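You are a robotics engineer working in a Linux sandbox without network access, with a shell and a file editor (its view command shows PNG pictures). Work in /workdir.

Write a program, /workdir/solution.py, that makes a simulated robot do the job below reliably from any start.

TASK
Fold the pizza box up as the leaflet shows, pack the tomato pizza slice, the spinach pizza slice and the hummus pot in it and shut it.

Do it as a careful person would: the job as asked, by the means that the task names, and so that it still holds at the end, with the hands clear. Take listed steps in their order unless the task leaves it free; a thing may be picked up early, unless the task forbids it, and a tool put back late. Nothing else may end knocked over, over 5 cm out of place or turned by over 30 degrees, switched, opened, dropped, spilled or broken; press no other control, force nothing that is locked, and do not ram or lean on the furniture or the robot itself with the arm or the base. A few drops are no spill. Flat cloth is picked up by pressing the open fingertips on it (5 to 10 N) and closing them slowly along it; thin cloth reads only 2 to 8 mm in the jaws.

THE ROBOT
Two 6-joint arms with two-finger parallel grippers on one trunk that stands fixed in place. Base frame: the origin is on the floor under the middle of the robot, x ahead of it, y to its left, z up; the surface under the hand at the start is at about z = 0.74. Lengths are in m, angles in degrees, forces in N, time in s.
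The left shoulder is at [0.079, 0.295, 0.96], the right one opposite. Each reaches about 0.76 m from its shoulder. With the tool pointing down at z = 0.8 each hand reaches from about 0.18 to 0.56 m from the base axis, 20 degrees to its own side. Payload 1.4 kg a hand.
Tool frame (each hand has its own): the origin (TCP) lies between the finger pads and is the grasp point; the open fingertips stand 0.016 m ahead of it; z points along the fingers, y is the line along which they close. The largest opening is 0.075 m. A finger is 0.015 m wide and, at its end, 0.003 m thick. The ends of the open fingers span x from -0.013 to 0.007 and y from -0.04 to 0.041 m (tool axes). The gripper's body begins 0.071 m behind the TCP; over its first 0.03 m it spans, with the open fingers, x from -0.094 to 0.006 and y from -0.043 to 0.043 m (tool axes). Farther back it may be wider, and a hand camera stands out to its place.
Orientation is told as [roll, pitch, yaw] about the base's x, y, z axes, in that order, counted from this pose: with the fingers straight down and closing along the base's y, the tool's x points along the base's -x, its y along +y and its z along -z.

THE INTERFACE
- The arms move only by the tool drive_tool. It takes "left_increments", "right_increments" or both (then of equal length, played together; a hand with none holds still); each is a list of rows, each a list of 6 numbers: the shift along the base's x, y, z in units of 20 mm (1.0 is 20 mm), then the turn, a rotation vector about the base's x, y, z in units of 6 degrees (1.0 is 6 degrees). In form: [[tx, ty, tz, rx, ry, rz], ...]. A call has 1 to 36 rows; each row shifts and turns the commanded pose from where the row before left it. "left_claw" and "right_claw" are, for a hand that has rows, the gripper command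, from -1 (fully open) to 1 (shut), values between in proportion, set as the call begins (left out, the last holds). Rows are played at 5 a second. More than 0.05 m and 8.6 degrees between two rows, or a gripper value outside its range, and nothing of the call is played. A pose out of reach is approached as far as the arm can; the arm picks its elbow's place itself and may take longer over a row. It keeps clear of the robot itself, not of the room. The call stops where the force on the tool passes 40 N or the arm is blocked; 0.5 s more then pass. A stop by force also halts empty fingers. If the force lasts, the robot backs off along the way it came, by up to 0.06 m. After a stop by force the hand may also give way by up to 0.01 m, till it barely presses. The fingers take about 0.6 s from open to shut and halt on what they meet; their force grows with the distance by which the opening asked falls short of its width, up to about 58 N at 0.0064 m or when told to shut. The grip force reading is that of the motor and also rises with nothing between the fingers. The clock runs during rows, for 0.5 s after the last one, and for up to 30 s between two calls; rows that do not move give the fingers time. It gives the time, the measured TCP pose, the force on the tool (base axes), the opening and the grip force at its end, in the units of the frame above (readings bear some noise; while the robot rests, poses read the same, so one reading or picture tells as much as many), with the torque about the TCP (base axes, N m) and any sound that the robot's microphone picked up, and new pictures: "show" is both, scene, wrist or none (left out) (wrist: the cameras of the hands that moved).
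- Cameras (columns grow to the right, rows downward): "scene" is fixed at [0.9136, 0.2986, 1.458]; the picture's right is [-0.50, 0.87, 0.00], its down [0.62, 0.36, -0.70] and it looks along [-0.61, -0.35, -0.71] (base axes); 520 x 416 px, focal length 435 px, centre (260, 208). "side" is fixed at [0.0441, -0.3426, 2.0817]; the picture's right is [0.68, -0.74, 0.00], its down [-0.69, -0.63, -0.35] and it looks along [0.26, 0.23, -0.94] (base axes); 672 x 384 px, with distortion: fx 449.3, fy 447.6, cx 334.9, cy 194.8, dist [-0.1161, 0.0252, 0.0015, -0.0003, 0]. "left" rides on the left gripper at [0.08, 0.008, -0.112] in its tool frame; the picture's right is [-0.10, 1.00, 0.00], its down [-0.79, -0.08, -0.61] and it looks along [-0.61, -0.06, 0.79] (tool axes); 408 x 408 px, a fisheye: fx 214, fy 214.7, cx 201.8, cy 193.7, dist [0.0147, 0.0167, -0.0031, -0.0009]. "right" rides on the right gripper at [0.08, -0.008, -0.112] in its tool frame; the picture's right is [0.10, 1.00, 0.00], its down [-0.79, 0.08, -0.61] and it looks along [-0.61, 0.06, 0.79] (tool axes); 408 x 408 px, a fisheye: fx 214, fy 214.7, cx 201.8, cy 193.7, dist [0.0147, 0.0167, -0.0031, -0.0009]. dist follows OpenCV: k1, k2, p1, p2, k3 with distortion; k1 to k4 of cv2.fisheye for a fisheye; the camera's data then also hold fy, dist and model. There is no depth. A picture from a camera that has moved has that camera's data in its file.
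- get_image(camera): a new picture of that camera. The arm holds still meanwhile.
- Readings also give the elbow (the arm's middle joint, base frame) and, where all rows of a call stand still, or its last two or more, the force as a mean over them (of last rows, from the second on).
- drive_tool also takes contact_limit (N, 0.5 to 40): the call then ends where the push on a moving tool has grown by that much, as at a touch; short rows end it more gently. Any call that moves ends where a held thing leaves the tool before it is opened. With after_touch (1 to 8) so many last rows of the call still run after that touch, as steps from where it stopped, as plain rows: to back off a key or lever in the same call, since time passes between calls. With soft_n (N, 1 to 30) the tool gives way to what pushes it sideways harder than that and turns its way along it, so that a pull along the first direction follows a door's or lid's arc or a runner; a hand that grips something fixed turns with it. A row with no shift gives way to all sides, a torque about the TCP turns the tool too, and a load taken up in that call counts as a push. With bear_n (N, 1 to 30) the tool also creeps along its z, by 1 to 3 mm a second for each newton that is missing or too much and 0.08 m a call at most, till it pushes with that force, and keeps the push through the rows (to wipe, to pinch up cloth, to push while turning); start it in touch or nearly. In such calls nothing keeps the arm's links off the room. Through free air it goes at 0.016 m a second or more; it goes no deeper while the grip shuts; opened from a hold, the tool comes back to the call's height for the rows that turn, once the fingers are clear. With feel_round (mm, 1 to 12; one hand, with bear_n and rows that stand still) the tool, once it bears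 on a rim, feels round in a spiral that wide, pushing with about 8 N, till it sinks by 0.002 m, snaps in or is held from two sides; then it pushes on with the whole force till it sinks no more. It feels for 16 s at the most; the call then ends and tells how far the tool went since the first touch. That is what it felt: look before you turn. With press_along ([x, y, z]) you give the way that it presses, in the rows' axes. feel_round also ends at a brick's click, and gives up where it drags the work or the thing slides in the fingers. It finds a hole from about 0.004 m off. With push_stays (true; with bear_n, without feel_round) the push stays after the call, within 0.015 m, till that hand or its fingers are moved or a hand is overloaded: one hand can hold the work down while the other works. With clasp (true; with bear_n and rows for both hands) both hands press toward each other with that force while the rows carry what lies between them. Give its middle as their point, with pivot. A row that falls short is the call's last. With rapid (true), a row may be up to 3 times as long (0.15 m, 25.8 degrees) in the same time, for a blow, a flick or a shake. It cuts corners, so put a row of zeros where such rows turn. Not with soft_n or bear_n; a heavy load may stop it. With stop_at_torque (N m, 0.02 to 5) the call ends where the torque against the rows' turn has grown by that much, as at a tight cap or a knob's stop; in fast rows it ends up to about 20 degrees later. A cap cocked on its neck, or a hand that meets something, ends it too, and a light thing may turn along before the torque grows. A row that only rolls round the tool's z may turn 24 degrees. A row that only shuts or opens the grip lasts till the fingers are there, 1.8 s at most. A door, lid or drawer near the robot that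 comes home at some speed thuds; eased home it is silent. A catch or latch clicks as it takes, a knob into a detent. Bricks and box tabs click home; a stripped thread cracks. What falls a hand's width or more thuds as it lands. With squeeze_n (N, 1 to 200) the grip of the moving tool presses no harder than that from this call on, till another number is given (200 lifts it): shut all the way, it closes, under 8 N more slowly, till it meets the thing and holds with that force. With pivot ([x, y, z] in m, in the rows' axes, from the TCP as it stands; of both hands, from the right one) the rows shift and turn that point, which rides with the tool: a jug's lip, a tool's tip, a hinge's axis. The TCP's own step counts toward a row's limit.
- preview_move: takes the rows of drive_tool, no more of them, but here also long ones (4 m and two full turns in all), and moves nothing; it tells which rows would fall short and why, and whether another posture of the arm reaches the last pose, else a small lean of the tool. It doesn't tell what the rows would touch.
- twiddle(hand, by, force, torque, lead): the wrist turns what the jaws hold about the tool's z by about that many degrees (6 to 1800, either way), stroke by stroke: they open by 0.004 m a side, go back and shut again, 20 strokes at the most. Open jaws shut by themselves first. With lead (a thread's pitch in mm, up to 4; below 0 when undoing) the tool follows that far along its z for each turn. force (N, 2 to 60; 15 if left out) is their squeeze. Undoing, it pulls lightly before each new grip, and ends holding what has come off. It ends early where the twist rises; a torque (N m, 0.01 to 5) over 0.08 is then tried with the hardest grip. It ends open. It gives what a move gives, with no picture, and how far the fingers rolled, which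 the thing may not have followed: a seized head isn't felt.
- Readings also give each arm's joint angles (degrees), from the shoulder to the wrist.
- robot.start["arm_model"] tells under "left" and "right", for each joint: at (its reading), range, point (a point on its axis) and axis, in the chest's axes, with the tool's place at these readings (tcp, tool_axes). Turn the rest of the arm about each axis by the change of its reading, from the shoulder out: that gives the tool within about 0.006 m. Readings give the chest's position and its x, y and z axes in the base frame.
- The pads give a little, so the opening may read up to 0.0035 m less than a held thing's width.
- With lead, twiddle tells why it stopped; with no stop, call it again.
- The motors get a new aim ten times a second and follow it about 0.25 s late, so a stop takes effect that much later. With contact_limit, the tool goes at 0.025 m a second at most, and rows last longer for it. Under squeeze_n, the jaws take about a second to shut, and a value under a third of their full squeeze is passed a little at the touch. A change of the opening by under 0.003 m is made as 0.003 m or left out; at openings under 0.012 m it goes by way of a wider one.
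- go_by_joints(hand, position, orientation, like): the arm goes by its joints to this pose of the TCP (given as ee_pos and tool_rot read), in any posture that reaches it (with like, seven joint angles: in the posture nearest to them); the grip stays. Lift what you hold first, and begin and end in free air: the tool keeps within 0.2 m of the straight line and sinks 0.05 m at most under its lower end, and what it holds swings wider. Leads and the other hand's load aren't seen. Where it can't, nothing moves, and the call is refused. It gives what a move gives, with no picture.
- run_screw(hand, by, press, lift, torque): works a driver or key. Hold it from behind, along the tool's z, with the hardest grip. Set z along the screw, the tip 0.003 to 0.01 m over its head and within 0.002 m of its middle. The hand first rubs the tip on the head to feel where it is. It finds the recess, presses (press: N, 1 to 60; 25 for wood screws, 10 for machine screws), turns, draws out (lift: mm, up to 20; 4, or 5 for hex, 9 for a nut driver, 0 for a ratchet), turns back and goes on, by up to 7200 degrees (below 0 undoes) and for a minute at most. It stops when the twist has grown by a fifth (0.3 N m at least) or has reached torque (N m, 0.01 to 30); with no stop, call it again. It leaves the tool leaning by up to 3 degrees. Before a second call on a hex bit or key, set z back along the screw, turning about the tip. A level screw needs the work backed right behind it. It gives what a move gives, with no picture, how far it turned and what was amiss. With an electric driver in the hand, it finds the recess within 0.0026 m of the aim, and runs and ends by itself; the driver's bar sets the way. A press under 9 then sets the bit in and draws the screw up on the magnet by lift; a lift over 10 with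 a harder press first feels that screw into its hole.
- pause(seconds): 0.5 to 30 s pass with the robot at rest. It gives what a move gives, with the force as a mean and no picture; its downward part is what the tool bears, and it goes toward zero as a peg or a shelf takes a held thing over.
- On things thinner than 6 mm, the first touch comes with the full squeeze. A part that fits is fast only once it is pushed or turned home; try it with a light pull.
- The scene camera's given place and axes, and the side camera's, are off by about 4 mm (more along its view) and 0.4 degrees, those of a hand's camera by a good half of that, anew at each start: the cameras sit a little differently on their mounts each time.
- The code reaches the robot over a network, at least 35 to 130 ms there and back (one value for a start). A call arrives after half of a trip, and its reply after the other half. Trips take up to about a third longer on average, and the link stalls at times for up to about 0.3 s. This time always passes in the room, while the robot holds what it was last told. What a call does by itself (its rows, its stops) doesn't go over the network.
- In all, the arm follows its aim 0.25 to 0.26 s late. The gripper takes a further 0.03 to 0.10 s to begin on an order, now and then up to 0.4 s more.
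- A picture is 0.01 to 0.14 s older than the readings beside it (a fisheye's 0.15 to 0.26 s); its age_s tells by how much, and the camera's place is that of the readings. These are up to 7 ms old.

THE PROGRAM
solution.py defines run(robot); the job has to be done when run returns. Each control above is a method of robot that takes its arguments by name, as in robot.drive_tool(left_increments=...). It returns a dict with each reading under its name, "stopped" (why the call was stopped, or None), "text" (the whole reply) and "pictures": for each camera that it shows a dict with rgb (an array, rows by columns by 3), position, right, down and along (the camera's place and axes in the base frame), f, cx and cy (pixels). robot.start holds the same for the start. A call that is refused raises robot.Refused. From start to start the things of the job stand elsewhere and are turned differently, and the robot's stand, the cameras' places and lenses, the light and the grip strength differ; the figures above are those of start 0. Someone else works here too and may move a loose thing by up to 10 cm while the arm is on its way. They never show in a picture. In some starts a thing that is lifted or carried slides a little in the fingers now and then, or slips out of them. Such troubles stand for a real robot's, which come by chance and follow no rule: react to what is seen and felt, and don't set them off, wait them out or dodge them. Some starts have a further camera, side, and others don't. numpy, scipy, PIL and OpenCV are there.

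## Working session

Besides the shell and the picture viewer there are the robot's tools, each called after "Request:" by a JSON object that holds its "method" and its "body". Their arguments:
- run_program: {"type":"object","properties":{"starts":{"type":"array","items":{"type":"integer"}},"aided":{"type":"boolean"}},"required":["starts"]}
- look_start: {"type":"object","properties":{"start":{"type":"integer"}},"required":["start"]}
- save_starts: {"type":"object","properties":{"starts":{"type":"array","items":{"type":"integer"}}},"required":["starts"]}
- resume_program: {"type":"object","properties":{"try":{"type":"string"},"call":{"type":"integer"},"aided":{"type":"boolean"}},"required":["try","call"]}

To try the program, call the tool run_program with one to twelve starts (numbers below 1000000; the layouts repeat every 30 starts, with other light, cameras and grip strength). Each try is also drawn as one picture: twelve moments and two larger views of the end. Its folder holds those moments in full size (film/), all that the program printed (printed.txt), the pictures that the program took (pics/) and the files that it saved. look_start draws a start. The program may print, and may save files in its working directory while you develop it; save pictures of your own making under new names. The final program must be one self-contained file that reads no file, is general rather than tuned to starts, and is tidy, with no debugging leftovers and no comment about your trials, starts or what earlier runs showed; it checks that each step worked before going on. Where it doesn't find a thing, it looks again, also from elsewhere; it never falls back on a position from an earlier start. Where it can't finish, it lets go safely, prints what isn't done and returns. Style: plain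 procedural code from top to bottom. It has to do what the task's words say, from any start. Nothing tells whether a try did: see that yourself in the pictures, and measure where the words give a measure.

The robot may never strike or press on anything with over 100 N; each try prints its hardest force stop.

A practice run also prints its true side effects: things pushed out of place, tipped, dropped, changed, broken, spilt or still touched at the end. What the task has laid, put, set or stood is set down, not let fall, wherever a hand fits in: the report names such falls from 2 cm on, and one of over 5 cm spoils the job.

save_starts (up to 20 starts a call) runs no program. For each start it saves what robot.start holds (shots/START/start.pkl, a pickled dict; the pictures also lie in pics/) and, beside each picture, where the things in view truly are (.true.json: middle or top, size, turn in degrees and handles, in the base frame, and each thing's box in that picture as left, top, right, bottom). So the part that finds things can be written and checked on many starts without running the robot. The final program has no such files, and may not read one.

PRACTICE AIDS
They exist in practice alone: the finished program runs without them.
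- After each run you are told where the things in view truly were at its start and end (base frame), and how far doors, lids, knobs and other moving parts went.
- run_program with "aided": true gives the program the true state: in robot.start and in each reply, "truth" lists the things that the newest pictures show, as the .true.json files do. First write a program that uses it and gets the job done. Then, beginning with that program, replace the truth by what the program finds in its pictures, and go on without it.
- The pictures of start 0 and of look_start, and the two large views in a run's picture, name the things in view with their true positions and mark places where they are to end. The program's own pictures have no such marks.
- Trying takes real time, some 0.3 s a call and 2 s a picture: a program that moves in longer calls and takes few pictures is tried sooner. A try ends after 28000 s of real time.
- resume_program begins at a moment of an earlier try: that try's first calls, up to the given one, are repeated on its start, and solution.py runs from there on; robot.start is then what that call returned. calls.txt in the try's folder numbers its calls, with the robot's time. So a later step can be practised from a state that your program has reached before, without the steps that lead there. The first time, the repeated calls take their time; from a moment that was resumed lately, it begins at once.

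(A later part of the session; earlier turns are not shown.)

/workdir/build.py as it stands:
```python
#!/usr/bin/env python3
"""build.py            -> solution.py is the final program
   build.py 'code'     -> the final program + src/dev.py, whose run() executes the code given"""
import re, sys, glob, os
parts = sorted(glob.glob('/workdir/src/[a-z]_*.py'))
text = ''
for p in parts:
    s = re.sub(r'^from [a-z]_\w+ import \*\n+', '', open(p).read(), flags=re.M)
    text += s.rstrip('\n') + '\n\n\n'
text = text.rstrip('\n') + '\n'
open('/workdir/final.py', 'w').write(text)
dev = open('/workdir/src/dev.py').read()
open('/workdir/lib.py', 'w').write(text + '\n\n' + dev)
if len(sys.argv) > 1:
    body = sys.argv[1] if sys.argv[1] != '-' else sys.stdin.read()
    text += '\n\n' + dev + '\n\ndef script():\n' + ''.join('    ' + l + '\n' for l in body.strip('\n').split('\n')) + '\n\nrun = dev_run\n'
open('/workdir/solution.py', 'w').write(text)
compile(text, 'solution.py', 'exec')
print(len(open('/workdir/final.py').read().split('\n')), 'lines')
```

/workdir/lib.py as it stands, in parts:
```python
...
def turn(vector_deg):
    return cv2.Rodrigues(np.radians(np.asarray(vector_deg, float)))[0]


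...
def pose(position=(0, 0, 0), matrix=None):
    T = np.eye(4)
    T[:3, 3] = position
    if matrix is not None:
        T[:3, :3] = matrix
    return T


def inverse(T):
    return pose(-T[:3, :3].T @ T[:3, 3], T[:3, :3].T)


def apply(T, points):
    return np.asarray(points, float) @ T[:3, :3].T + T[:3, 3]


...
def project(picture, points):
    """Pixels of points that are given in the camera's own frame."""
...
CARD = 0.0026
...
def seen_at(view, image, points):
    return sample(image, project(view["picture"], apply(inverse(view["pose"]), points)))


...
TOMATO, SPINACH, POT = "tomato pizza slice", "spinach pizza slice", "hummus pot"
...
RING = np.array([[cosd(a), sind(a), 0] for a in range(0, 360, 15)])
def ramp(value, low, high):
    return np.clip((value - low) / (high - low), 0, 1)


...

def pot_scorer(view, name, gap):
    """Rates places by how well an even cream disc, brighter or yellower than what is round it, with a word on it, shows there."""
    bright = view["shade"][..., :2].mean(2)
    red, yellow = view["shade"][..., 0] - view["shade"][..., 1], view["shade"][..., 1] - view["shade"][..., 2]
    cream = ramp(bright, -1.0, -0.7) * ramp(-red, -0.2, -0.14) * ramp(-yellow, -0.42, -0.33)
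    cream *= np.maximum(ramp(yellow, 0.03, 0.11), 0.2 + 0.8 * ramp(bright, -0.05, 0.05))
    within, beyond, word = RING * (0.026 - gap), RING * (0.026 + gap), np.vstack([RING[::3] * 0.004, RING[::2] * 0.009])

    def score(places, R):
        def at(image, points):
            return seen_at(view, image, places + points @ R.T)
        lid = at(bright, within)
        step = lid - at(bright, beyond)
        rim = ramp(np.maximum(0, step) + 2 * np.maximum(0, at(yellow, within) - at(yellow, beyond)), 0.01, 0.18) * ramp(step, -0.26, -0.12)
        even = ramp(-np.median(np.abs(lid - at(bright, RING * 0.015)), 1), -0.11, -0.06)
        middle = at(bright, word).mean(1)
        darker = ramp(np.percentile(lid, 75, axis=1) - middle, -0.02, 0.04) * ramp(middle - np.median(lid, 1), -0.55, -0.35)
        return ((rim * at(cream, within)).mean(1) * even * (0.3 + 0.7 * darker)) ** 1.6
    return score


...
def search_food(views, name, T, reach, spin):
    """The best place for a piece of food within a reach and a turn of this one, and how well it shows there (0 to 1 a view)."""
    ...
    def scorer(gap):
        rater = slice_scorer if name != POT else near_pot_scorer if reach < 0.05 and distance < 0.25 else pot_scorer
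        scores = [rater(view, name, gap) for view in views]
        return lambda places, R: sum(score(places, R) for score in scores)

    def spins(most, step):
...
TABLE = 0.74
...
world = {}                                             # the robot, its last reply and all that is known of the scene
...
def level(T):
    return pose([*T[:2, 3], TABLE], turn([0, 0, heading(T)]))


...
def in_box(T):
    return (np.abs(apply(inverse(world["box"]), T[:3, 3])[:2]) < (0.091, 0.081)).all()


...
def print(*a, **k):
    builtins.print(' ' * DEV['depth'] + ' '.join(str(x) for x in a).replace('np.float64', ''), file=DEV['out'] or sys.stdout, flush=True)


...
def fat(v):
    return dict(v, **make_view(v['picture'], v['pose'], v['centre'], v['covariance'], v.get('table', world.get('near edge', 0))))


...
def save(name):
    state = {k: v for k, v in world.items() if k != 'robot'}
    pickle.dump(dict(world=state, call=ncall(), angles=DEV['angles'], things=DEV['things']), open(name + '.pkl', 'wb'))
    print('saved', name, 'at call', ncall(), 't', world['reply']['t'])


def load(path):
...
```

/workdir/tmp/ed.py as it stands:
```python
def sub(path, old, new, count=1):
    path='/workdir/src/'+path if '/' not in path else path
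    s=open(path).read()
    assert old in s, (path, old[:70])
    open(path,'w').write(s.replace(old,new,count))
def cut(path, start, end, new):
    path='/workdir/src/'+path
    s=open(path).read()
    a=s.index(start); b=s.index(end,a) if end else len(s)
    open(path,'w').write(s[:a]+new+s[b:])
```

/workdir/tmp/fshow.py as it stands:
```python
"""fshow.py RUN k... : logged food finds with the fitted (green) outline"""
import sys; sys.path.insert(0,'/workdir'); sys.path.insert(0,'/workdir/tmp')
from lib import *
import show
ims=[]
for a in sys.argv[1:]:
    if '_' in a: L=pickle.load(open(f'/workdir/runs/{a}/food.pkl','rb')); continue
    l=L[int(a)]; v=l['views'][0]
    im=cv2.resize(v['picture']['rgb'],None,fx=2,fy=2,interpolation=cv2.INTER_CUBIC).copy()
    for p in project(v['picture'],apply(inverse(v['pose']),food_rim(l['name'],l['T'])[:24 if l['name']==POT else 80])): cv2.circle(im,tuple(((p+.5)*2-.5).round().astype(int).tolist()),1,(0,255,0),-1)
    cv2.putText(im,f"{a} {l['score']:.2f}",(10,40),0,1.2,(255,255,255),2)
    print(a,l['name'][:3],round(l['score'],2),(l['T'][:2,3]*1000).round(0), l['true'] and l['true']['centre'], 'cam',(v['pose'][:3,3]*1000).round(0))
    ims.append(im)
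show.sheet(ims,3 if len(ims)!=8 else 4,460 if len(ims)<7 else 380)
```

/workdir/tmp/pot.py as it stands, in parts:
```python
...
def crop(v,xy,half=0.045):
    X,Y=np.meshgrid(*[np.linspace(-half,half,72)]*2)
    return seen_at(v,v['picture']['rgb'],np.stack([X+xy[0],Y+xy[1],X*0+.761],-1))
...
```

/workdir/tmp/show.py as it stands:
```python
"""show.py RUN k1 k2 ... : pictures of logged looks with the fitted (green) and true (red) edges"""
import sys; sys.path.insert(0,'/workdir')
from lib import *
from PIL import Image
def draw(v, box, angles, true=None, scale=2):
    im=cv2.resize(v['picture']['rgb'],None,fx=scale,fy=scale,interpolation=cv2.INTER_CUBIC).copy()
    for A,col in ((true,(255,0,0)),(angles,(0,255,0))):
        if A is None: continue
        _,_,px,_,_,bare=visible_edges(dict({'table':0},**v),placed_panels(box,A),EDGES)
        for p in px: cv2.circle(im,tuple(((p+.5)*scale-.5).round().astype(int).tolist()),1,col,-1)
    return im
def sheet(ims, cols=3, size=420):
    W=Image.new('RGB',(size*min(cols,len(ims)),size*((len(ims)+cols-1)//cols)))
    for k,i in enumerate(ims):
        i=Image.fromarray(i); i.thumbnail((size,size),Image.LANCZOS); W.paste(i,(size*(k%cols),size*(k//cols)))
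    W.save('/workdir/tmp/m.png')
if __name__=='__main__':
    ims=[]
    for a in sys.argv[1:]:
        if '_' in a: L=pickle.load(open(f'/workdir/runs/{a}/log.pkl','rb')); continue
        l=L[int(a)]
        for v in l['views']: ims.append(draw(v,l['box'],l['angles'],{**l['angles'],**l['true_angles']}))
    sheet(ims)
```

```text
truly, at the start (base frame, m): pizza box middle [0.367, -0.184, 0.741], turned -171.0 degrees; tomato pizza slice middle [0.42, 0.155, 0.748], turned -94.0 degrees; pizza box inside top [0.367, -0.186, 0.743], turned -171.0 degrees; spinach pizza slice middle [0.541, 0.013, 0.748], turned 45.0 degrees; hummus pot middle [0.601, 0.128, 0.75], turned -99.0 degrees; pizza box right side middle [0.252, -0.203, 0.741], turned to 0.0 degrees (shut 90.0, open 0.0); pizza box back wall middle [0.383, -0.289, 0.741], turned to -0.0 degrees (shut 90.0, open 0.0); pizza box front wall middle [0.35, -0.079, 0.741], turned to -0.0 degrees (shut 90.0, open 0.0); pizza box right back ear middle [0.269, -0.307, 0.741], turned to 0.0 degrees (shut 90.0, open 0.0); pan support middle [0.409, 0.244, 0.781], turned 90.0 degrees; pizza box left side middle [0.481, -0.166, 0.741], turned to 0.0 degrees (shut 90.0, open 0.0); pizza box right front ear middle [0.235, -0.096, 0.741], turned to -0.0 degrees (shut 90.0, open 0.0); pizza box wall top middle [0.345, -0.052, 0.741], turned to -0.0 degrees (shut 90.0, open 0.0); pan support middle [0.453, 0.244, 0.781], turned 90.0 degrees; pizza box inner wall middle [0.341, -0.025, 0.741], turned to 0.0 degrees (shut 90.0, open 0.0); pizza box left back ear middle [0.498, -0.27, 0.741], turned to 0.0 degrees (shut 90.0, open 0.0)
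truly, at the end (base frame, m): pizza box middle [0.367, -0.184, 0.741], turned -171.0 degrees; tomato pizza slice middle [0.42, 0.155, 0.748], turned -94.0 degrees; pizza box inside top [0.367, -0.186, 0.743], turned -171.0 degrees; spinach pizza slice middle [0.541, 0.013, 0.748], turned 45.0 degrees; hummus pot middle [0.601, 0.128, 0.75], turned -99.0 degrees; pan support middle [0.541, 0.244, 0.781], turned 90.0 degrees; pan support middle [0.497, 0.244, 0.781], turned 90.0 degrees; drying block middle [0.475, 0.258, 0.752], turned -90.0 degrees; pan support middle [0.453, 0.244, 0.781], turned 90.0 degrees; pizza box right back ear middle [0.269, -0.307, 0.741], turned to 0.0 degrees (shut 90.0, open 0.0); pizza box right lid wing middle [0.295, -0.409, 0.741], turned to 0.0 degrees (shut 90.0, open 0.0); pizza box back wall middle [0.383, -0.289, 0.741], turned to -0.0 degrees (shut 90.0, open 0.0); pan support middle [0.409, 0.244, 0.781], turned 90.0 degrees; pizza box lid middle [0.399, -0.389, 0.741], turned to 0.0 degrees (shut 90.0, open 0.0); pizza box left front ear middle [0.464, -0.06, 0.741], turned to -0.0 degrees (shut 90.0, open 0.0); pizza box right side middle [0.252, -0.203, 0.741], turned to 0.0 degrees (shut 90.0, open 0.0)
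truly, parts that move: pizza box right side turns from 90 (shut) to 0 (open) degrees: 0 at the start, 0 to 0 on the way, 0 at the end; pizza box back wall turns from 90 (shut) to 0 (open) degrees: -0 at the start, -0 to -0 on the way, -0 at the end; pizza box front wall turns from 90 (shut) to 0 (open) degrees: -0 at the start, -0 to -0 on the way, -0 at the end; pizza box right back ear turns from 90 (shut) to 0 (open) degrees: 0 at the start, 0 to 0 on the way, 0 at the end; pizza box left side turns from 90 (shut) to 0 (open) degrees: 0 at the start, 0 to 0 on the way, 0 at the end; pizza box right front ear turns from 90 (shut) to 0 (open) degrees: -0 at the start, -0 to -0 on the way, -0 at the end; pizza box wall top turns from 90 (shut) to 0 (open) degrees: -0 at the start, -0 to -0 on the way, -0 at the end; pizza box inner wall turns from 90 (shut) to 0 (open) degrees: 0 at the start, 0 to 0 on the way, 0 at the end

start 42: the program ran to its end; ended at 72 s after 38 calls; force stops 0; side effects: none; picture: runs/116_start42/film.png
truly, at the start (base frame, m): pizza box middle [0.511, -0.161, 0.741], turned 159.0 degrees; tomato pizza slice middle [0.342, 0.173, 0.748], turned 49.0 degrees; pizza box inside top [0.511, -0.162, 0.743], turned 159.0 degrees; spinach pizza slice middle [0.495, 0.155, 0.748], turned -18.0 degrees; hummus pot middle [0.624, 0.238, 0.75], turned -23.0 degrees; pan support middle [0.409, 0.294, 0.781], turned 90.0 degrees; pizza box right back ear middle [0.365, -0.218, 0.741], turned to 0.0 degrees (shut 90.0, open 0.0); pan support middle [0.453, 0.294, 0.781], turned 90.0 degrees; pizza box right side middle [0.403, -0.119, 0.741], turned to 0.0 degrees (shut 90.0, open 0.0); pan support middle [0.497,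 0.294, 0.781], turned 90.0 degrees; pizza box right lid wing middle [0.337, -0.319, 0.741], turned to 0.0 degrees (shut 90.0, open 0.0); small enamel disc middle [0.298, 0.39, 0.747], turned -90.0 degrees; drying block middle [0.475, 0.308, 0.752], turned -90.0 degrees; pizza box right front ear middle [0.441, -0.019, 0.741], turned to -0.0 degrees (shut 90.0, open 0.0); pizza box back wall middle [0.473, -0.26, 0.741], turned to -0.0 degrees (shut 90.0, open 0.0); pan support middle [0.541, 0.294, 0.781], turned 90.0 degrees
truly, at the end (base frame, m): pizza box middle [0.511, -0.161, 0.741], turned 159.0 degrees; tomato pizza slice middle [0.342, 0.173, 0.748], turned 49.0 degrees; pizza box inside top [0.511, -0.162, 0.743], turned 159.0 degrees; spinach pizza slice middle [0.495, 0.155, 0.748], turned -18.0 degrees; hummus pot middle [0.624, 0.238, 0.75], turned -23.0 degrees; pan support middle [0.541, 0.294, 0.781], turned 90.0 degrees; pan support middle [0.497, 0.294, 0.781], turned 90.0 degrees; drying block middle [0.475, 0.308, 0.752], turned -90.0 degrees; pan support middle [0.453, 0.294, 0.781], turned 90.0 degrees; large flame crown middle [0.552, 0.427, 0.75], turned -90.0 degrees; pizza box right lid wing middle [0.337, -0.319, 0.741], turned to 0.0 degrees (shut 90.0, open 0.0); pizza box lid middle [0.437, -0.354, 0.741], turned to 0.0 degrees (shut 90.0, open 0.0); pan support middle [0.409, 0.294, 0.781], turned 90.0 degrees; pizza box right back ear middle [0.365, -0.218, 0.741], turned to 0.0 degrees (shut 90.0, open 0.0); pizza box lid flap middle [0.403, -0.444, 0.741], turned to 0.0 degrees (shut 90.0, open 0.0); pizza box back wall middle [0.473, -0.26, 0.741], turned to -0.0 degrees (shut 90.0, open 0.0)
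truly, parts that move: pizza box right back ear turns from 90 (shut) to 0 (open) degrees: 0 at the start, 0 to 0 on the way, 0 at the end; pizza box right side turns from 90 (shut) to 0 (open) degrees: 0 at the start, 0 to 0 on the way, 0 at the end; pizza box right lid wing turns from 90 (shut) to 0 (open) degrees: 0 at the start, 0 to 0 on the way, 0 at the end; pizza box right front ear turns from 90 (shut) to 0 (open) degrees: -0 at the start, -0 to -0 on the way, -0 at the end; pizza box back wall turns from 90 (shut) to 0 (open) degrees: -0 at the start, -0 to -0 on the way, -0 at the end; pizza box lid turns from 90 (shut) to 0 (open) degrees: 0 at the start, 0 to 0 on the way, 0 at the end; pizza box lid flap turns from 90 (shut) to 0 (open) degrees: 0 at the start, 0 to 0 on the way, 0 at the end; pizza box left lid wing turns from 90 (shut) to 0 (open) degrees: 0 at the start, 0 to 0 on the way, 0 at the end

start 43: the program ran to its end; ended at 72 s after 37 calls; force stops 0; side effects: none; picture: runs/116_start43/film.png
truly, at the start (base frame, m): pizza box middle [0.488, -0.26, 0.741], turned -171.0 degrees; tomato pizza slice middle [0.54, 0.026, 0.748], turned 126.0 degrees; pizza box inside top [0.488, -0.262, 0.743], turned -171.0 degrees; spinach pizza slice middle [0.686, -0.092, 0.748], turned -175.0 degrees; hummus pot middle [0.653, 0.013, 0.75], turned 77.0 degrees; pan support middle [0.509, 0.194, 0.781], turned 90.0 degrees; pizza box right side middle [0.373, -0.278, 0.741], turned to 0.0 degrees (shut 90.0, open 0.0); pizza box right front ear middle [0.356, -0.172, 0.741], turned to -0.0 degrees (shut 90.0, open 0.0); small enamel disc middle [0.398, 0.29, 0.747], turned -90.0 degrees; pan support middle [0.553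, 0.194, 0.781], turned 90.0 degrees; pizza box right back ear middle [0.39, -0.383, 0.741], turned to 0.0 degrees (shut 90.0, open 0.0); pizza box inner wall middle [0.462, -0.1, 0.741], turned to 0.0 degrees (shut 90.0, open 0.0); pizza box front wall middle [0.471, -0.155, 0.741], turned to -0.0 degrees (shut 90.0, open 0.0); pizza box wall top middle [0.466, -0.127, 0.741], turned to -0.0 degrees (shut 90.0, open 0.0); pan support middle [0.597, 0.194, 0.781], turned 90.0 degrees; drying block middle [0.575, 0.208, 0.752], turned -90.0 degrees
truly, at the end (base frame, m): pizza box middle [0.488, -0.26, 0.741], turned -171.0 degrees; tomato pizza slice middle [0.54, 0.026, 0.748], turned 126.0 degrees; pizza box inside top [0.488, -0.262, 0.743], turned -171.0 degrees; spinach pizza slice middle [0.686, -0.092, 0.748], turned -175.0 degrees; hummus pot middle [0.653, 0.013, 0.75], turned 77.0 degrees; pizza box left front ear middle [0.585, -0.135, 0.741], turned to -0.0 degrees (shut 90.0, open 0.0); pan support middle [0.641, 0.194, 0.781], turned 90.0 degrees; pan support middle [0.597, 0.194, 0.781], turned 90.0 degrees; pan support middle [0.553, 0.194, 0.781], turned 90.0 degrees; drying block middle [0.575, 0.208, 0.752], turned -90.0 degrees; leaflet middle [0.853, -0.141, 0.873], turned -96.0 degrees; pizza box inner wall middle [0.462, -0.1, 0.741], turned to 0.0 degrees (shut 90.0, open 0.0); pan support middle [0.509, 0.194, 0.781], turned 90.0 degrees; pizza box wall top middle [0.466, -0.127, 0.741], turned to -0.0 degrees (shut 90.0, open 0.0); pizza box right side middle [0.373, -0.278, 0.741], turned to 0.0 degrees (shut 90.0, open 0.0); pizza box front wall middle [0.471, -0.155, 0.741], turned to -0.0 degrees (shut 90.0, open 0.0)
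truly, parts that move: pizza box right side turns from 90 (shut) to 0 (open) degrees: 0 at the start, 0 to 0 on the way, 0 at the end; pizza box right front ear turns from 90 (shut) to 0 (open) degrees: -0 at the start, -0 to -0 on the way, -0 at the end; pizza box right back ear turns from 90 (shut) to 0 (open) degrees: 0 at the start, 0 to 0 on the way, 0 at the end; pizza box inner wall turns from 90 (shut) to 0 (open) degrees: 0 at the start, 0 to 0 on the way, 0 at the end; pizza box front wall turns from 90 (shut) to 0 (open) degrees: -0 at the start, -0 to -0 on the way, -0 at the end; pizza box wall top turns from 90 (shut) to 0 (open) degrees: -0 at the start, -0 to -0 on the way, -0 at the end; pizza box back wall turns from 90 (shut) to 0 (open) degrees: -0 at the start, -0 to -0 on the way, -0 at the end; pizza box right lid wing turns from 90 (shut) to 0 (open) degrees: 0 at the start, 0 to 0 on the way, 0 at the end

start 44: the program ran to its end; ended at 70 s after 38 calls; force stops 0; side effects: none; picture: runs/116_start44/film.png
truly, at the start (base frame, m): pizza box middle [0.429, -0.143, 0.741], turned 141.0 degrees; tomato pizza slice middle [0.331, 0.203, 0.748], turned 167.0 degrees; pizza box inside top [0.428, -0.145, 0.743], turned 141.0 degrees; spinach pizza slice middle [0.458, 0.129, 0.748], turned -101.0 degrees; hummus pot middle [0.589, 0.051, 0.75], turned 6.0 degrees; pan support middle [0.409, 0.244, 0.781], turned 90.0 degrees; pan support middle [0.453, 0.244, 0.781], turned 90.0 degrees; pizza box back wall middle [0.363, -0.226, 0.741], turned to -0.0 degrees (shut 90.0, open 0.0); pizza box right back ear middle [0.272, -0.153, 0.741], turned to 0.0 degrees (shut 90.0, open 0.0); pan support middle [0.497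, 0.244, 0.781], turned 90.0 degrees; pizza box right side middle [0.338, -0.071, 0.741], turned to 0.0 degrees (shut 90.0, open 0.0); drying block middle [0.475, 0.258, 0.752], turned -90.0 degrees; pizza box lid middle [0.299, -0.305, 0.741], turned to 0.0 degrees (shut 90.0, open 0.0); pizza box right lid wing middle [0.215, -0.241, 0.741], turned to 0.0 degrees (shut 90.0, open 0.0); pan support middle [0.541, 0.244, 0.781], turned 90.0 degrees; pizza box left back ear middle [0.453, -0.298, 0.741], turned to 0.0 degrees (shut 90.0, open 0.0)
truly, at the end (base frame, m): pizza box middle [0.429, -0.143, 0.741], turned 141.0 degrees; tomato pizza slice middle [0.331, 0.203, 0.748], turned 167.0 degrees; pizza box inside top [0.428, -0.145, 0.743], turned 141.0 degrees; spinach pizza slice middle [0.458, 0.129, 0.748], turned -101.0 degrees; hummus pot middle [0.589, 0.051, 0.75], turned 6.0 degrees; pizza box inner wall middle [0.53, -0.017, 0.741], turned to -0.0 degrees (shut 90.0, open 0.0); pizza box wall top middle [0.513, -0.039, 0.741], turned to -0.0 degrees (shut 90.0, open 0.0); pizza box front wall middle [0.495, -0.06, 0.741], turned to -0.0 degrees (shut 90.0, open 0.0); pizza box left front ear middle [0.587, -0.132, 0.741], turned to -0.0 degrees (shut 90.0, open 0.0); pizza box right front ear middle [0.406, 0.013, 0.741], turned to -0.0 degrees (shut 90.0, open 0.0); pan support middle [0.541, 0.244, 0.781], turned 90.0 degrees; pizza box left lid wing middle [0.38, -0.374, 0.741], turned to 0.0 degrees (shut 90.0, open 0.0); pizza box lid middle [0.299, -0.305, 0.741], turned to 0.0 degrees (shut 90.0, open 0.0); pan support middle [0.497, 0.244, 0.781], turned 90.0 degrees; pizza box back wall middle [0.363, -0.226, 0.741], turned to -0.0 degrees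 (shut 90.0, open 0.0); pizza box left back ear middle [0.453, -0.298, 0.741], turned to 0.0 degrees (shut 90.0, open 0.0)
truly, parts that move: pizza box back wall turns from 90 (shut) to 0 (open) degrees: -0 at the start, -0 to -0 on the way, -0 at the end; pizza box right back ear turns from 90 (shut) to 0 (open) degrees: 0 at the start, 0 to 0 on the way, 0 at the end; pizza box right side turns from 90 (shut) to 0 (open) degrees: 0 at the start, 0 to 0 on the way, 0 at the end; pizza box lid turns from 90 (shut) to 0 (open) degrees: 0 at the start, 0 to 0 on the way, 0 at the end; pizza box right lid wing turns from 90 (shut) to 0 (open) degrees: 0 at the start, 0 to 0 on the way, 0 at the end; pizza box left back ear turns from 90 (shut) to 0 (open) degrees: 0 at the start, 0 to 0 on the way, 0 at the end; pizza box lid flap turns from 90 (shut) to 0 (open) degrees: 0 at the start, 0 to 0 on the way, 0 at the end; pizza box left lid wing turns from 90 (shut) to 0 (open) degrees: 0 at the start, 0 to 0 on the way, 0 at the end

start 45: the program ran to its end; ended at 70 s after 38 calls; force stops 0; side effects: none; picture: runs/116_start45/film.png
truly, at the start (base frame, m): pizza box middle [0.363, -0.054, 0.741], turned -165.0 degrees; tomato pizza slice middle [0.342, 0.187, 0.748], turned -78.0 degrees; pizza box inside top [0.363, -0.056, 0.743], turned -165.0 degrees; spinach pizza slice middle [0.25, 0.279, 0.748], turned -95.0 degrees; hummus pot middle [0.462, 0.172, 0.75], turned -90.0 degrees; pan support middle [0.359, 0.294, 0.781], turned 90.0 degrees; pan support middle [0.403, 0.294, 0.781], turned 90.0 degrees; pan support middle [0.447, 0.294, 0.781], turned 90.0 degrees; pan support middle [0.491, 0.294, 0.781], turned 90.0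 degrees; pizza box right side middle [0.25, -0.084, 0.741], turned to 0.0 degrees (shut 90.0, open 0.0); drying block middle [0.425, 0.308, 0.752], turned -90.0 degrees; pizza box right front ear middle [0.223, 0.02, 0.741], turned to -0.0 degrees (shut 90.0, open 0.0); pizza box right back ear middle [0.277, -0.186, 0.741], turned to 0.0 degrees (shut 90.0, open 0.0); pizza box front wall middle [0.336, 0.048, 0.741], turned to -0.0 degrees (shut 90.0, open 0.0); pizza box wall top middle [0.329, 0.075, 0.741], turned to -0.0 degrees (shut 90.0, open 0.0); pizza box back wall middle [0.39, -0.157, 0.741], turned to -0.0 degrees (shut 90.0, open 0.0)
truly, at the end (base frame, m): pizza box middle [0.363, -0.054, 0.741], turned -165.0 degrees; tomato pizza slice middle [0.342, 0.187, 0.748], turned -78.0 degrees; pizza box inside top [0.363, -0.056, 0.743], turned -165.0 degrees; spinach pizza slice middle [0.25, 0.279, 0.748], turned -95.0 degrees; hummus pot middle [0.462, 0.172, 0.75], turned -90.0 degrees; pizza box left front ear middle [0.448, 0.079, 0.741], turned to -0.0 degrees (shut 90.0, open 0.0); pan support middle [0.447, 0.294, 0.781], turned 90.0 degrees; pan support middle [0.491, 0.294, 0.781], turned 90.0 degrees; drying block middle [0.425, 0.308, 0.752], turned -90.0 degrees; pan support middle [0.403, 0.294, 0.781], turned 90.0 degrees; pizza box inner wall middle [0.322, 0.102, 0.741], turned to 0.0 degrees (shut 90.0, open 0.0); pan support middle [0.359, 0.294, 0.781], turned 90.0 degrees; pizza box wall top middle [0.329, 0.075, 0.741], turned to -0.0 degrees (shut 90.0, open 0.0); pizza box front wall middle [0.336, 0.048, 0.741], turned to -0.0 degrees (shut 90.0, open 0.0); pizza box left side middle [0.475, -0.025, 0.741], turned to 0.0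 degrees (shut 90.0, open 0.0); pizza box right lid wing middle [0.314, -0.285, 0.741], turned to 0.0 degrees (shut 90.0, open 0.0)
truly, parts that move: pizza box right side turns from 90 (shut) to 0 (open) degrees: 0 at the start, 0 to 0 on the way, 0 at the end; pizza box right front ear turns from 90 (shut) to 0 (open) degrees: -0 at the start, -0 to -0 on the way, -0 at the end; pizza box right back ear turns from 90 (shut) to 0 (open) degrees: 0 at the start, 0 to 0 on the way, 0 at the end; pizza box front wall turns from 90 (shut) to 0 (open) degrees: -0 at the start, -0 to -0 on the way, -0 at the end; pizza box wall top turns from 90 (shut) to 0 (open) degrees: -0 at the start, -0 to -0 on the way, -0 at the end; pizza box back wall turns from 90 (shut) to 0 (open) degrees: -0 at the start, -0 to -0 on the way, -0 at the end; pizza box right lid wing turns from 90 (shut) to 0 (open) degrees: 0 at the start, 0 to 0 on the way, 0 at the end; pizza box inner wall turns from 90 (shut) to 0 (open) degrees: 0 at the start, 0 to 0 on the way, 0 at the end

start 47: the program ran to its end; ended at 68 s after 38 calls; force stops 0; side effects: none; picture: runs/116_start47/film.png
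truly, at the start (base frame, m): pizza box middle [0.4, -0.163, 0.741], turned -171.0 degrees; tomato pizza slice middle [0.333, 0.171, 0.748], turned 178.0 degrees; pizza box inside top [0.4, -0.165, 0.743], turned -171.0 degrees; spinach pizza slice middle [0.435, 0.13, 0.748], turned -134.0 degrees; hummus pot middle [0.595, 0.078, 0.75], turned 25.0 degrees; pizza box right side middle [0.285, -0.181, 0.741], turned to 0.0 degrees (shut 90.0, open 0.0); pan support middle [0.409, 0.244, 0.781], turned 90.0 degrees; pizza box front wall middle [0.384, -0.058, 0.741], turned to -0.0 degrees (shut 90.0, open 0.0); pizza box back wall middle [0.416, -0.268, 0.741], turned to -0.0 degrees (shut 90.0, open 0.0); pizza box right front ear middle [0.269, -0.075, 0.741], turned to -0.0 degrees (shut 90.0, open 0.0); pizza box wall top middle [0.38, -0.03, 0.741], turned to -0.0 degrees (shut 90.0, open 0.0); pizza box right back ear middle [0.302, -0.285, 0.741], turned to 0.0 degrees (shut 90.0, open 0.0); pan support middle [0.453, 0.244, 0.781], turned 90.0 degrees; pizza box inner wall middle [0.375, -0.003, 0.741], turned to 0.0 degrees (shut 90.0, open 0.0); pizza box left side middle [0.515, -0.145, 0.741], turned to 0.0 degrees (shut 90.0, open 0.0); pan support middle [0.497, 0.244, 0.781], turned 90.0 degrees
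truly, at the end (base frame, m): pizza box middle [0.4, -0.163, 0.741], turned -171.0 degrees; tomato pizza slice middle [0.333, 0.171, 0.748], turned 178.0 degrees; pizza box inside top [0.4, -0.165, 0.743], turned -171.0 degrees; spinach pizza slice middle [0.435, 0.13, 0.748], turned -134.0 degrees; hummus pot middle [0.595, 0.078, 0.75], turned 25.0 degrees; pizza box left front ear middle [0.498, -0.039, 0.741], turned to -0.0 degrees (shut 90.0, open 0.0); pan support middle [0.541, 0.244, 0.781], turned 90.0 degrees; pan support middle [0.497, 0.244, 0.781], turned 90.0 degrees; pizza box right back ear middle [0.302, -0.285, 0.741], turned to 0.0 degrees (shut 90.0, open 0.0); pizza box right lid wing middle [0.327, -0.387, 0.741], turned to 0.0 degrees (shut 90.0, open 0.0); drying block middle [0.475, 0.258, 0.752], turned -90.0 degrees; pan support middle [0.453, 0.244, 0.781], turned 90.0 degrees; pizza box back wall middle [0.416, -0.268, 0.741], turned to -0.0 degrees (shut 90.0, open 0.0); pizza box lid middle [0.432, -0.368, 0.741], turned to 0.0 degrees (shut 90.0, open 0.0); pizza box inner wall middle [0.375, -0.003, 0.741], turned to 0.0 degrees (shut 90.0, open 0.0); pizza box left side middle [0.515, -0.145, 0.741], turned to 0.0 degrees (shut 90.0, open 0.0)
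truly, parts that move: pizza box right side turns from 90 (shut) to 0 (open) degrees: 0 at the start, 0 to 0 on the way, 0 at the end; pizza box front wall turns from 90 (shut) to 0 (open) degrees: -0 at the start, -0 to -0 on the way, -0 at the end; pizza box back wall turns from 90 (shut) to 0 (open) degrees: -0 at the start, -0 to -0 on the way, -0 at the end; pizza box right front ear turns from 90 (shut) to 0 (open) degrees: -0 at the start, -0 to -0 on the way, -0 at the end; pizza box wall top turns from 90 (shut) to 0 (open) degrees: -0 at the start, -0 to -0 on the way, -0 at the end; pizza box right back ear turns from 90 (shut) to 0 (open) degrees: 0 at the start, 0 to 0 on the way, 0 at the end; pizza box inner wall turns from 90 (shut) to 0 (open) degrees: 0 at the start, 0 to 0 on the way, 0 at the end; pizza box left side turns from 90 (shut) to 0 (open) degrees: 0 at the start, 0 to 0 on the way, 0 at the end
```

```bash
cd /workdir; cat > tmp/pots.py <<'EOF'
"""pots.py 'RUN_start*': the pot's scores and errors"""
import sys,glob,pickle; sys.path.insert(0,'/workdir')
from lib import *
for d in sorted(glob.glob('/workdir/runs/'+sys.argv[1])):
    F=[f for f in pickle.load(open(d+'/food.pkl','rb'))]
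    print(d.split('/')[-1],' '.join(f"{f['name'][0]}{f['score']:.2f}{'' if np.linalg.norm(f['T'][:2,3]-f['true']['centre'][:2])<0.025 else 'X'}" for f in F if f['true']))
EOF
python3 tmp/pots.py '116_*'; grep -h shares runs/116_*/out.txt | cut -c1-60 | tr '\n' ';'
```

```text
116_start33 t3.10 s4.82 h2.71 h1.50 h1.84 h1.88 h1.73 h1.69 h0.89 h0.29
116_start34 t3.29 s4.59 h2.75 h1.04 h0.71X h2.15 h1.31 h1.50 h1.00
116_start35 t3.67 s4.76 h3.43 h2.42 h1.66 h2.62 h1.48 h1.82 h1.00 h0.96
116_start38 t3.67 s5.00 h3.55 h2.52 h1.97 h2.94 h1.98 h2.37 h1.00
116_start39 t3.60 s4.10 h1.94 h1.75 h2.07 h2.96 h1.28 h2.00 h1.00
116_start40 t3.40 s4.59 h5.22 h2.99 h3.00 h2.52 h3.00 h2.00 h1.00 h0.99
116_start41 t3.55 s4.94 h3.04 h1.82 h2.00 h2.45 h2.82 h2.01 h1.00 h0.99
116_start42 t3.89 s5.34 h2.59 h1.79 h1.79 h1.96 h1.88 h1.73 h0.83 h0.39
116_start43 t3.63 s3.87 h4.38 h2.43 h2.00 h2.85 h2.19 h2.96 h0.99
116_start44 t3.37 s5.03 h4.94 h2.97 h2.70 h3.00 h2.51 h2.00 h1.00 h0.95
116_start45 t3.60 s3.75 h5.31 h2.37 h2.99 h2.96 h2.98 h2.00 h1.00 h0.99
116_start47 t3.62 s4.65 h4.20 h2.99 h2.11 h3.00 h1.01 h2.04 h1.00 h0.99
 shares [0.92, 0.64, 0.83, 0.84] 0.1720000000000001 [ 409. -; shares [0.9, 0.71, 0.77, 0.85] 0.2760000000000002 [503. -17; shares [0.91, 0.73, 0.84, 0.89] 0.1840000000000001 [ 401. -; shares [0.88, 0.86, 0.72, 0.84] 0.2780000000000002 [ 429. -; shares [0.94, 0.86, 0.75, 0.71] 0.2740000000000002 [ 453. -; shares [0.94, 0.91, 0.82, 0.89] 0.32800000000000024 [502. -; shares [0.9, 0.86, 0.84, 0.81] 0.23000000000000015 [ 368. -; shares [0.93, 0.84, 0.89, 0.9] 0.23400000000000015 [ 510. -; shares [0.91, 0.86, 0.85, 0.83] 0.32600000000000023 [ 491. ; shares [0.91, 0.83, 0.82, 0.85] 0.22400000000000014 [ 429. ; shares [0.94, 0.81, 0.81, 0.82] 0.1780000000000001 [359. -5; shares [0.93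, 0.88, 0.81, 0.87] 0.23200000000000015 [ 400. ;
```

```bash
cd /workdir && python3 tmp/fshow.py 116_start33 8 9 116_start42 8 9 116_start34 4 8
```

```text
8 hum 0.89 [621. 203.] [0.616, 0.213, 0.75] cam [491. 184. 874.]
9 hum 0.29 [608. 197.] [0.616, 0.213, 0.75] cam [492. 181. 855.]
8 hum 0.83 [622. 236.] [0.624, 0.238, 0.75] cam [501. 212. 885.]
9 hum 0.39 [611. 233.] [0.624, 0.238, 0.75] cam [500. 211. 864.]
4 hum 0.71 [348.  61.] [0.633, 0.173, 0.75] cam [ 250.  357. 1058.]
8 hum 1.0 [653. 163.] [0.633, 0.173, 0.75] cam [521. 209. 876.]
```

View /workdir/tmp/m.png

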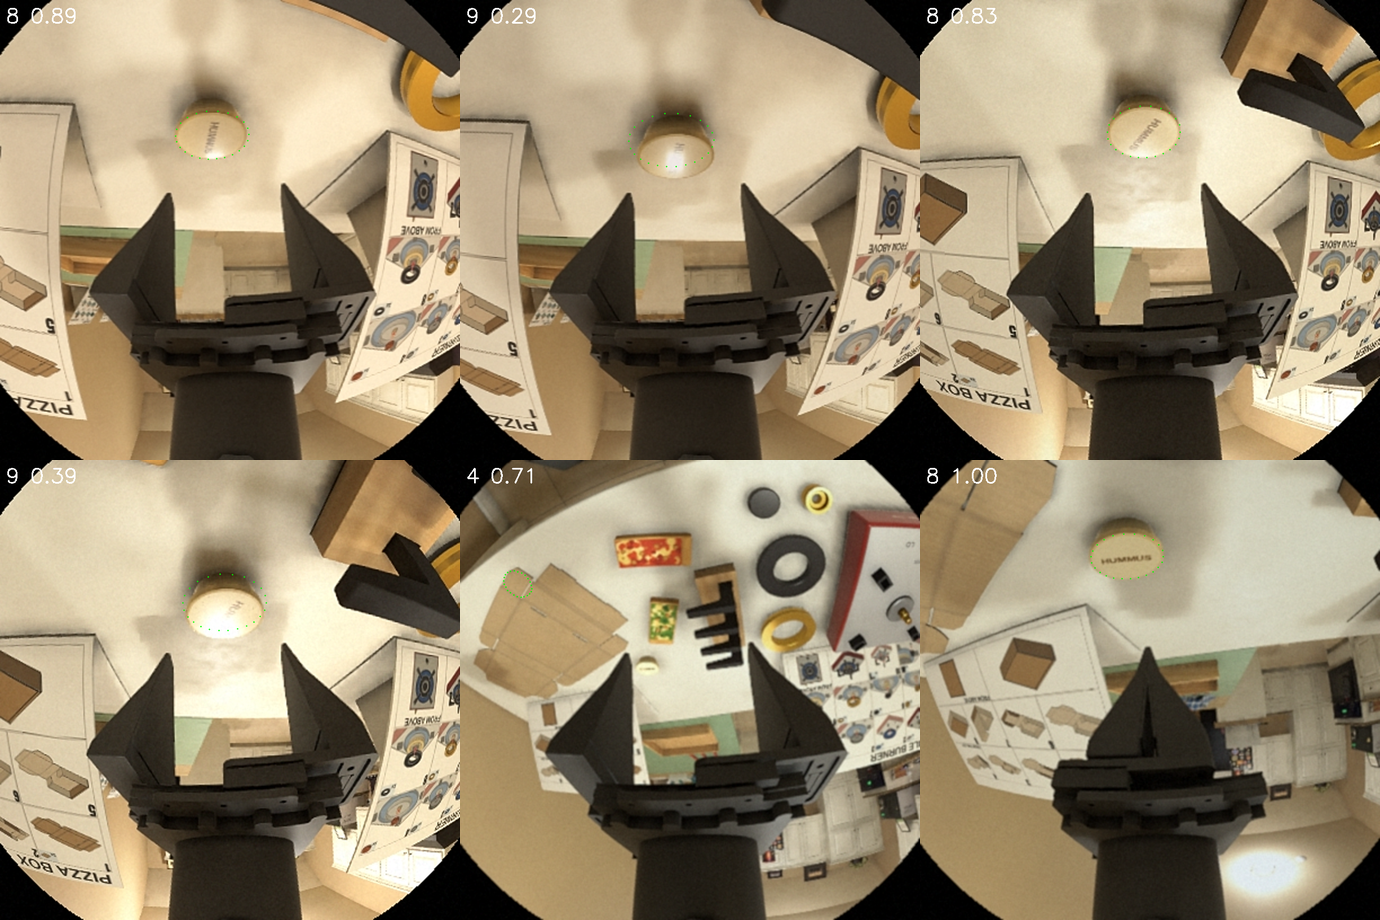

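```bash
cd /workdir && cat > tmp/potcrop.py <<'EOF'
import sys,pickle; sys.path.insert(0,'/workdir')
from lib import *
from PIL import Image
ims=[]
for a in sys.argv[1:]:
    if '_' in a: L=pickle.load(open(f'/workdir/runs/{a}/food.pkl','rb')); continue
    l=L[int(a)]; c=np.array(l['true']['centre'])+[0,0,0.011]
    for v in l['views']:
        p=project(v['picture'],apply(inverse(v['pose']),c[None]))[0]; r=int(v['picture']['f']*0.06/np.linalg.norm(c-v['pose'][:3,3]))
        im=Image.fromarray(v['picture']['rgb']).crop((int(p[0])-r,int(p[1])-r,int(p[0])+r,int(p[1])+r)).resize((190,190),Image.BICUBIC); ims.append(im)
        world['near edge']=0.1
        f=fat(v); s=search_food([f],POT,pose(c),0.06,0)
        print(a,v['camera'],round(s[1],2),((s[0][:2,3]-c[:2])*1000).round(0),end='; ')
W=Image.new('RGB',(190*6,190*((len(ims)+5)//6)))
for k,i in enumerate(ims): W.paste(i,(190*(k%6),190*(k//6)))
W.save('/workdir/tmp/m.png')
EOF
python3 tmp/potcrop.py 114_start3 2 18 19 20 21 22 23; sed -n '/^def make_view/,/^$/p' src/b_track.py
```

```text
2 scene 0.24 [9. 5.]
2 side 0.16 [ 7. -1.]
2 left 0.14 [ -7. -13.]
2 left 0.14 [-31. -19.]
2 left 0.15 [-15.  15.]
2 left 0.1 [-9. -1.]
18 left 0.43 [-7. 35.]
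19 left 0.22 [-17.  21.]
19 scene 0.23 [9. 3.]
19 side 0.2 [7. 1.]
20 left 0.13 [-17.  32.]
20 scene 0.25 [ 9. -2.]
20 side 0.18 [ 7. -2.]
21 left 0.1 [-16.  10.]
21 scene 0.28 [9. 4.]
21 side 0.26 [5. 1.]
22 left 0.12 [-35. -17.]
22 scene 0.25 [ 9. -2.]
22 side 0.2 [ 7. -2.]
23 left 0.08 [ -1. -19.]
23 scene 0.24 [9. 5.]
23 side 0.2 [7. 1.]
def make_view(picture, camera, centre, covariance, table):
    """A picture with its camera's pose and how unsure that is, where the table begins, and maps of what it shows."""
    rgb = picture["rgb"].astype(np.float32)
    soft = cv2.GaussianBlur(rgb, (0, 0), 1.2) + 3
    low, high = np.percentile(soft[..., 2], [80, 97])
    white = np.median(soft[(soft[..., 2] >= low) & (soft[..., 2] <= high)], 0)
    shade = np.log(soft / white)
    brown = shade[..., 0] - shade[..., 2]
    dark = (shade[..., 0] < -2.2) | (shade[..., 0] < -0.85) & (brown < 0.05 - 0.3 * shade[..., 0])
    dark = cv2.morphologyEx(dark.astype(np.uint8), cv2.MORPH_OPEN, np.ones((3, 3), np.uint8))
    _, labels, blots, _ = cv2.connectedComponentsWithStats(dark)
    dark *= blots[labels, cv2.CC_STAT_AREA] > 250
    return {"picture": picture, "pose": camera, "given": camera, "centre": centre, "covariance": covariance, "table": table, "shade": shade, "brown": brown,
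            "light": np.log(cv2.GaussianBlur(0.4 * rgb[..., 1] + 0.6 * rgb[..., 2], (0, 0), 0.6) + 20),
            "free": 1 - cv2.dilate(dark, np.ones((3, 3), np.uint8)).astype(np.float32)}
```

View /workdir/tmp/m.png

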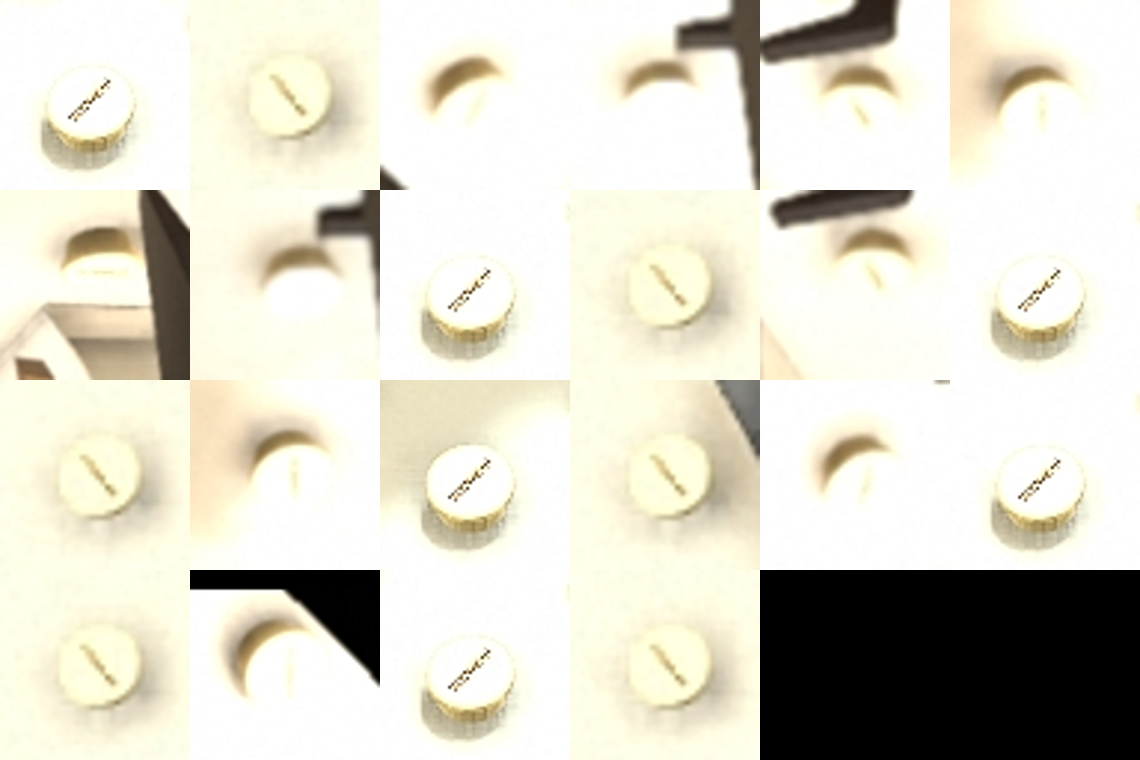

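```bash
cd /workdir && python3 - <<'EOF'
import sys; sys.path.insert(0,'/workdir/tmp')
from ed import *
sub('b_track.py','''def pot_scorer(view, name, gap):''','''def glare_scorer(view, name, gap):
    """Rates places where glare hides the pot's lid, by the tan wall that shows between it and the pale table."""
    red, yellow = view["shade"][..., 0] - view["shade"][..., 1], view["shade"][..., 1] - view["shade"][..., 2]
    burnt = ramp(cv2.GaussianBlur(view["picture"]["rgb"][..., 1].astype(np.float32), (0, 0), 1.0), 236, 248)
    tan = ramp(yellow, 0.1, 0.22) * ramp(-yellow, -0.95, -0.8) * ramp(-red, -0.33, -0.25) * (1 - burnt)
    pale = ramp(-view["brown"], -0.36, -0.24) * ramp(view["shade"][..., 1], -0.7, -0.4)

    def score(places, R):
        way = (view["pose"][:3, 3] - places) * [1, 1, 0]
        way /= np.linalg.norm(way, axis=2, keepdims=True)
        front = np.concatenate([way @ turn([0, 0, angle]) for angle in range(-54, 55, 18)], 1)
        lid = seen_at(view, burnt, places + np.vstack([RING * (0.026 - gap), RING[::2] * 0.016])).mean(1)
        wall = seen_at(view, tan, places + front * 0.024 - [0, 0, 0.004 + gap]).mean(1)
        table = seen_at(view, pale, places + RING * (0.036 + gap) - [0, 0, 0.021]).mean(1)
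        return 0.85 * ramp(lid, 0.5, 1) * wall * ramp(table, 0.6, 0.95)
    return score


def pot_scorer(view, name, gap):''')
sub('b_track.py','''        scores = [rater(view, name, gap) for view in views]
        return lambda places, R: sum(score(places, R) for score in scores)
''','''        scores = [[rate(view, name, gap) for rate in [rater] + [glare_scorer] * (name == POT)] for view in views]
        return lambda places, R: sum(np.max([score(places, R) for score in either], 0) for either in scores)
''')
EOF
./build.py - < tmp/all.txt; python3 tmp/potcrop.py 114_start3 2 18 19 20 21 22 23; echo; cat > tmp/potreg.py <<'EOF'
import sys,glob,pickle; sys.path.insert(0,'/workdir')
from lib import *
n=0
for d in sorted(sum((glob.glob('/workdir/runs/'+a) for a in sys.argv[1:]),[])):
    out=[]
    for k,f in enumerate(pickle.load(open(d+'/food.pkl','rb'))):
        if f['name']!=POT or not f['true']: continue
        world['near edge']=0.1; world['box']=f['box']
        views=[fat(v) for v in f['views']]
        res=[]
        for reach in ((0.34,) if f['near'] is None else (0.13,)):
            near=pose([0.5,0.12,TABLE]) if f['near'] is None else f['near']
            T=level(near)@pose([0,0,0.021+CARD*(reach<0.2 and in_box(near))])
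            T,s=search_food(views,POT,T,reach,180)
            e=np.linalg.norm(T[:2,3]-f['true']['centre'][:2]); e0=np.linalg.norm(f['T'][:2,3]-f['true']['centre'][:2])
            n+=1
            if (e>0.025 and s>0.45) or s<0.55 or e0>0.025: out.append(f"{k}:{s:.2f}{'X' if e>0.025 else ''}({f['score']:.2f}{'X' if e0>0.025 else ''})")
    print(d.split('/')[-1],*out)
print(n)
EOF
time python3 tmp/potreg.py '114_start*' '116_start*'
```

```text
2399 lines
2 scene 0.68 [ 4. -2.]
2 side 0.16 [ 7. -1.]
2 left 0.61 [ 7. -0.]
2 left 0.22 [ 7. -4.]
2 left 0.59 [16. -5.]
2 left 0.61 [11. -3.]
18 left 0.43 [-7. 35.]
19 left 0.22 [-17.  21.]
19 scene 0.67 [ 4. -2.]
19 side 0.2 [7. 1.]
20 left 0.44 [-7. 13.]
20 scene 0.69 [ 4. -2.]
20 side 0.18 [ 7. -2.]
21 left 0.58 [2. 3.]
21 scene 0.67 [ 3. -1.]
21 side 0.26 [5. 1.]
22 left 0.45 [1. 7.]
22 scene 0.69 [ 4. -2.]
22 side 0.2 [ 7. -2.]
23 left 0.38 [4. 1.]
23 scene 0.68 [ 4. -2.]
23 side 0.2 [7. 1.]

114_start0 14:0.36(0.64) 15:0.25(0.39) 19:0.18X(0.18X) 21:0.41(0.41) 23:0.39(0.39) 28:0.36(0.61) 29:0.20X(0.41)
114_start1 10:0.36(0.91) 11:0.44(0.76)
114_start16 32:0.45(0.82) 33:0.48(0.91) 37:0.39(0.84) 38:0.55(0.88) 42:0.36(0.80) 53:0.30X(0.63)
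114_start18 11:0.53(0.83) 12:0.44(0.86) 16:0.40(0.87) 20:0.54(0.85)
114_start19 26:0.33(0.85)
114_start2 29:0.33(0.43)
114_start20 14:0.23(0.81) 15:0.37(0.93) 19:0.26(0.89) 20:0.19(0.71) 28:0.39(0.84)
114_start23 29:0.76(0.85X) 37:0.49(0.88)
114_start24
114_start3 2:1.91(0.60X) 18:0.41X(0.41X) 19:0.97(0.47X) 20:0.86(0.39X) 22:1.16(0.42X) 23:1.22(0.46X)
114_start6
114_start7 41:0.54(0.54) 42:0.54(0.54) 48:0.19X(0.72) 49:0.18X(0.66)
116_start33 9:0.22X(0.29)
116_start34 4:0.71X(0.71X)
116_start35
116_start38
116_start39
116_start40
116_start41
116_start42 9:0.44(0.39)
116_start43
116_start44
116_start45
116_start47
254
real	0m54.427s
user	0m50.999s
sys	0m5.505s
```

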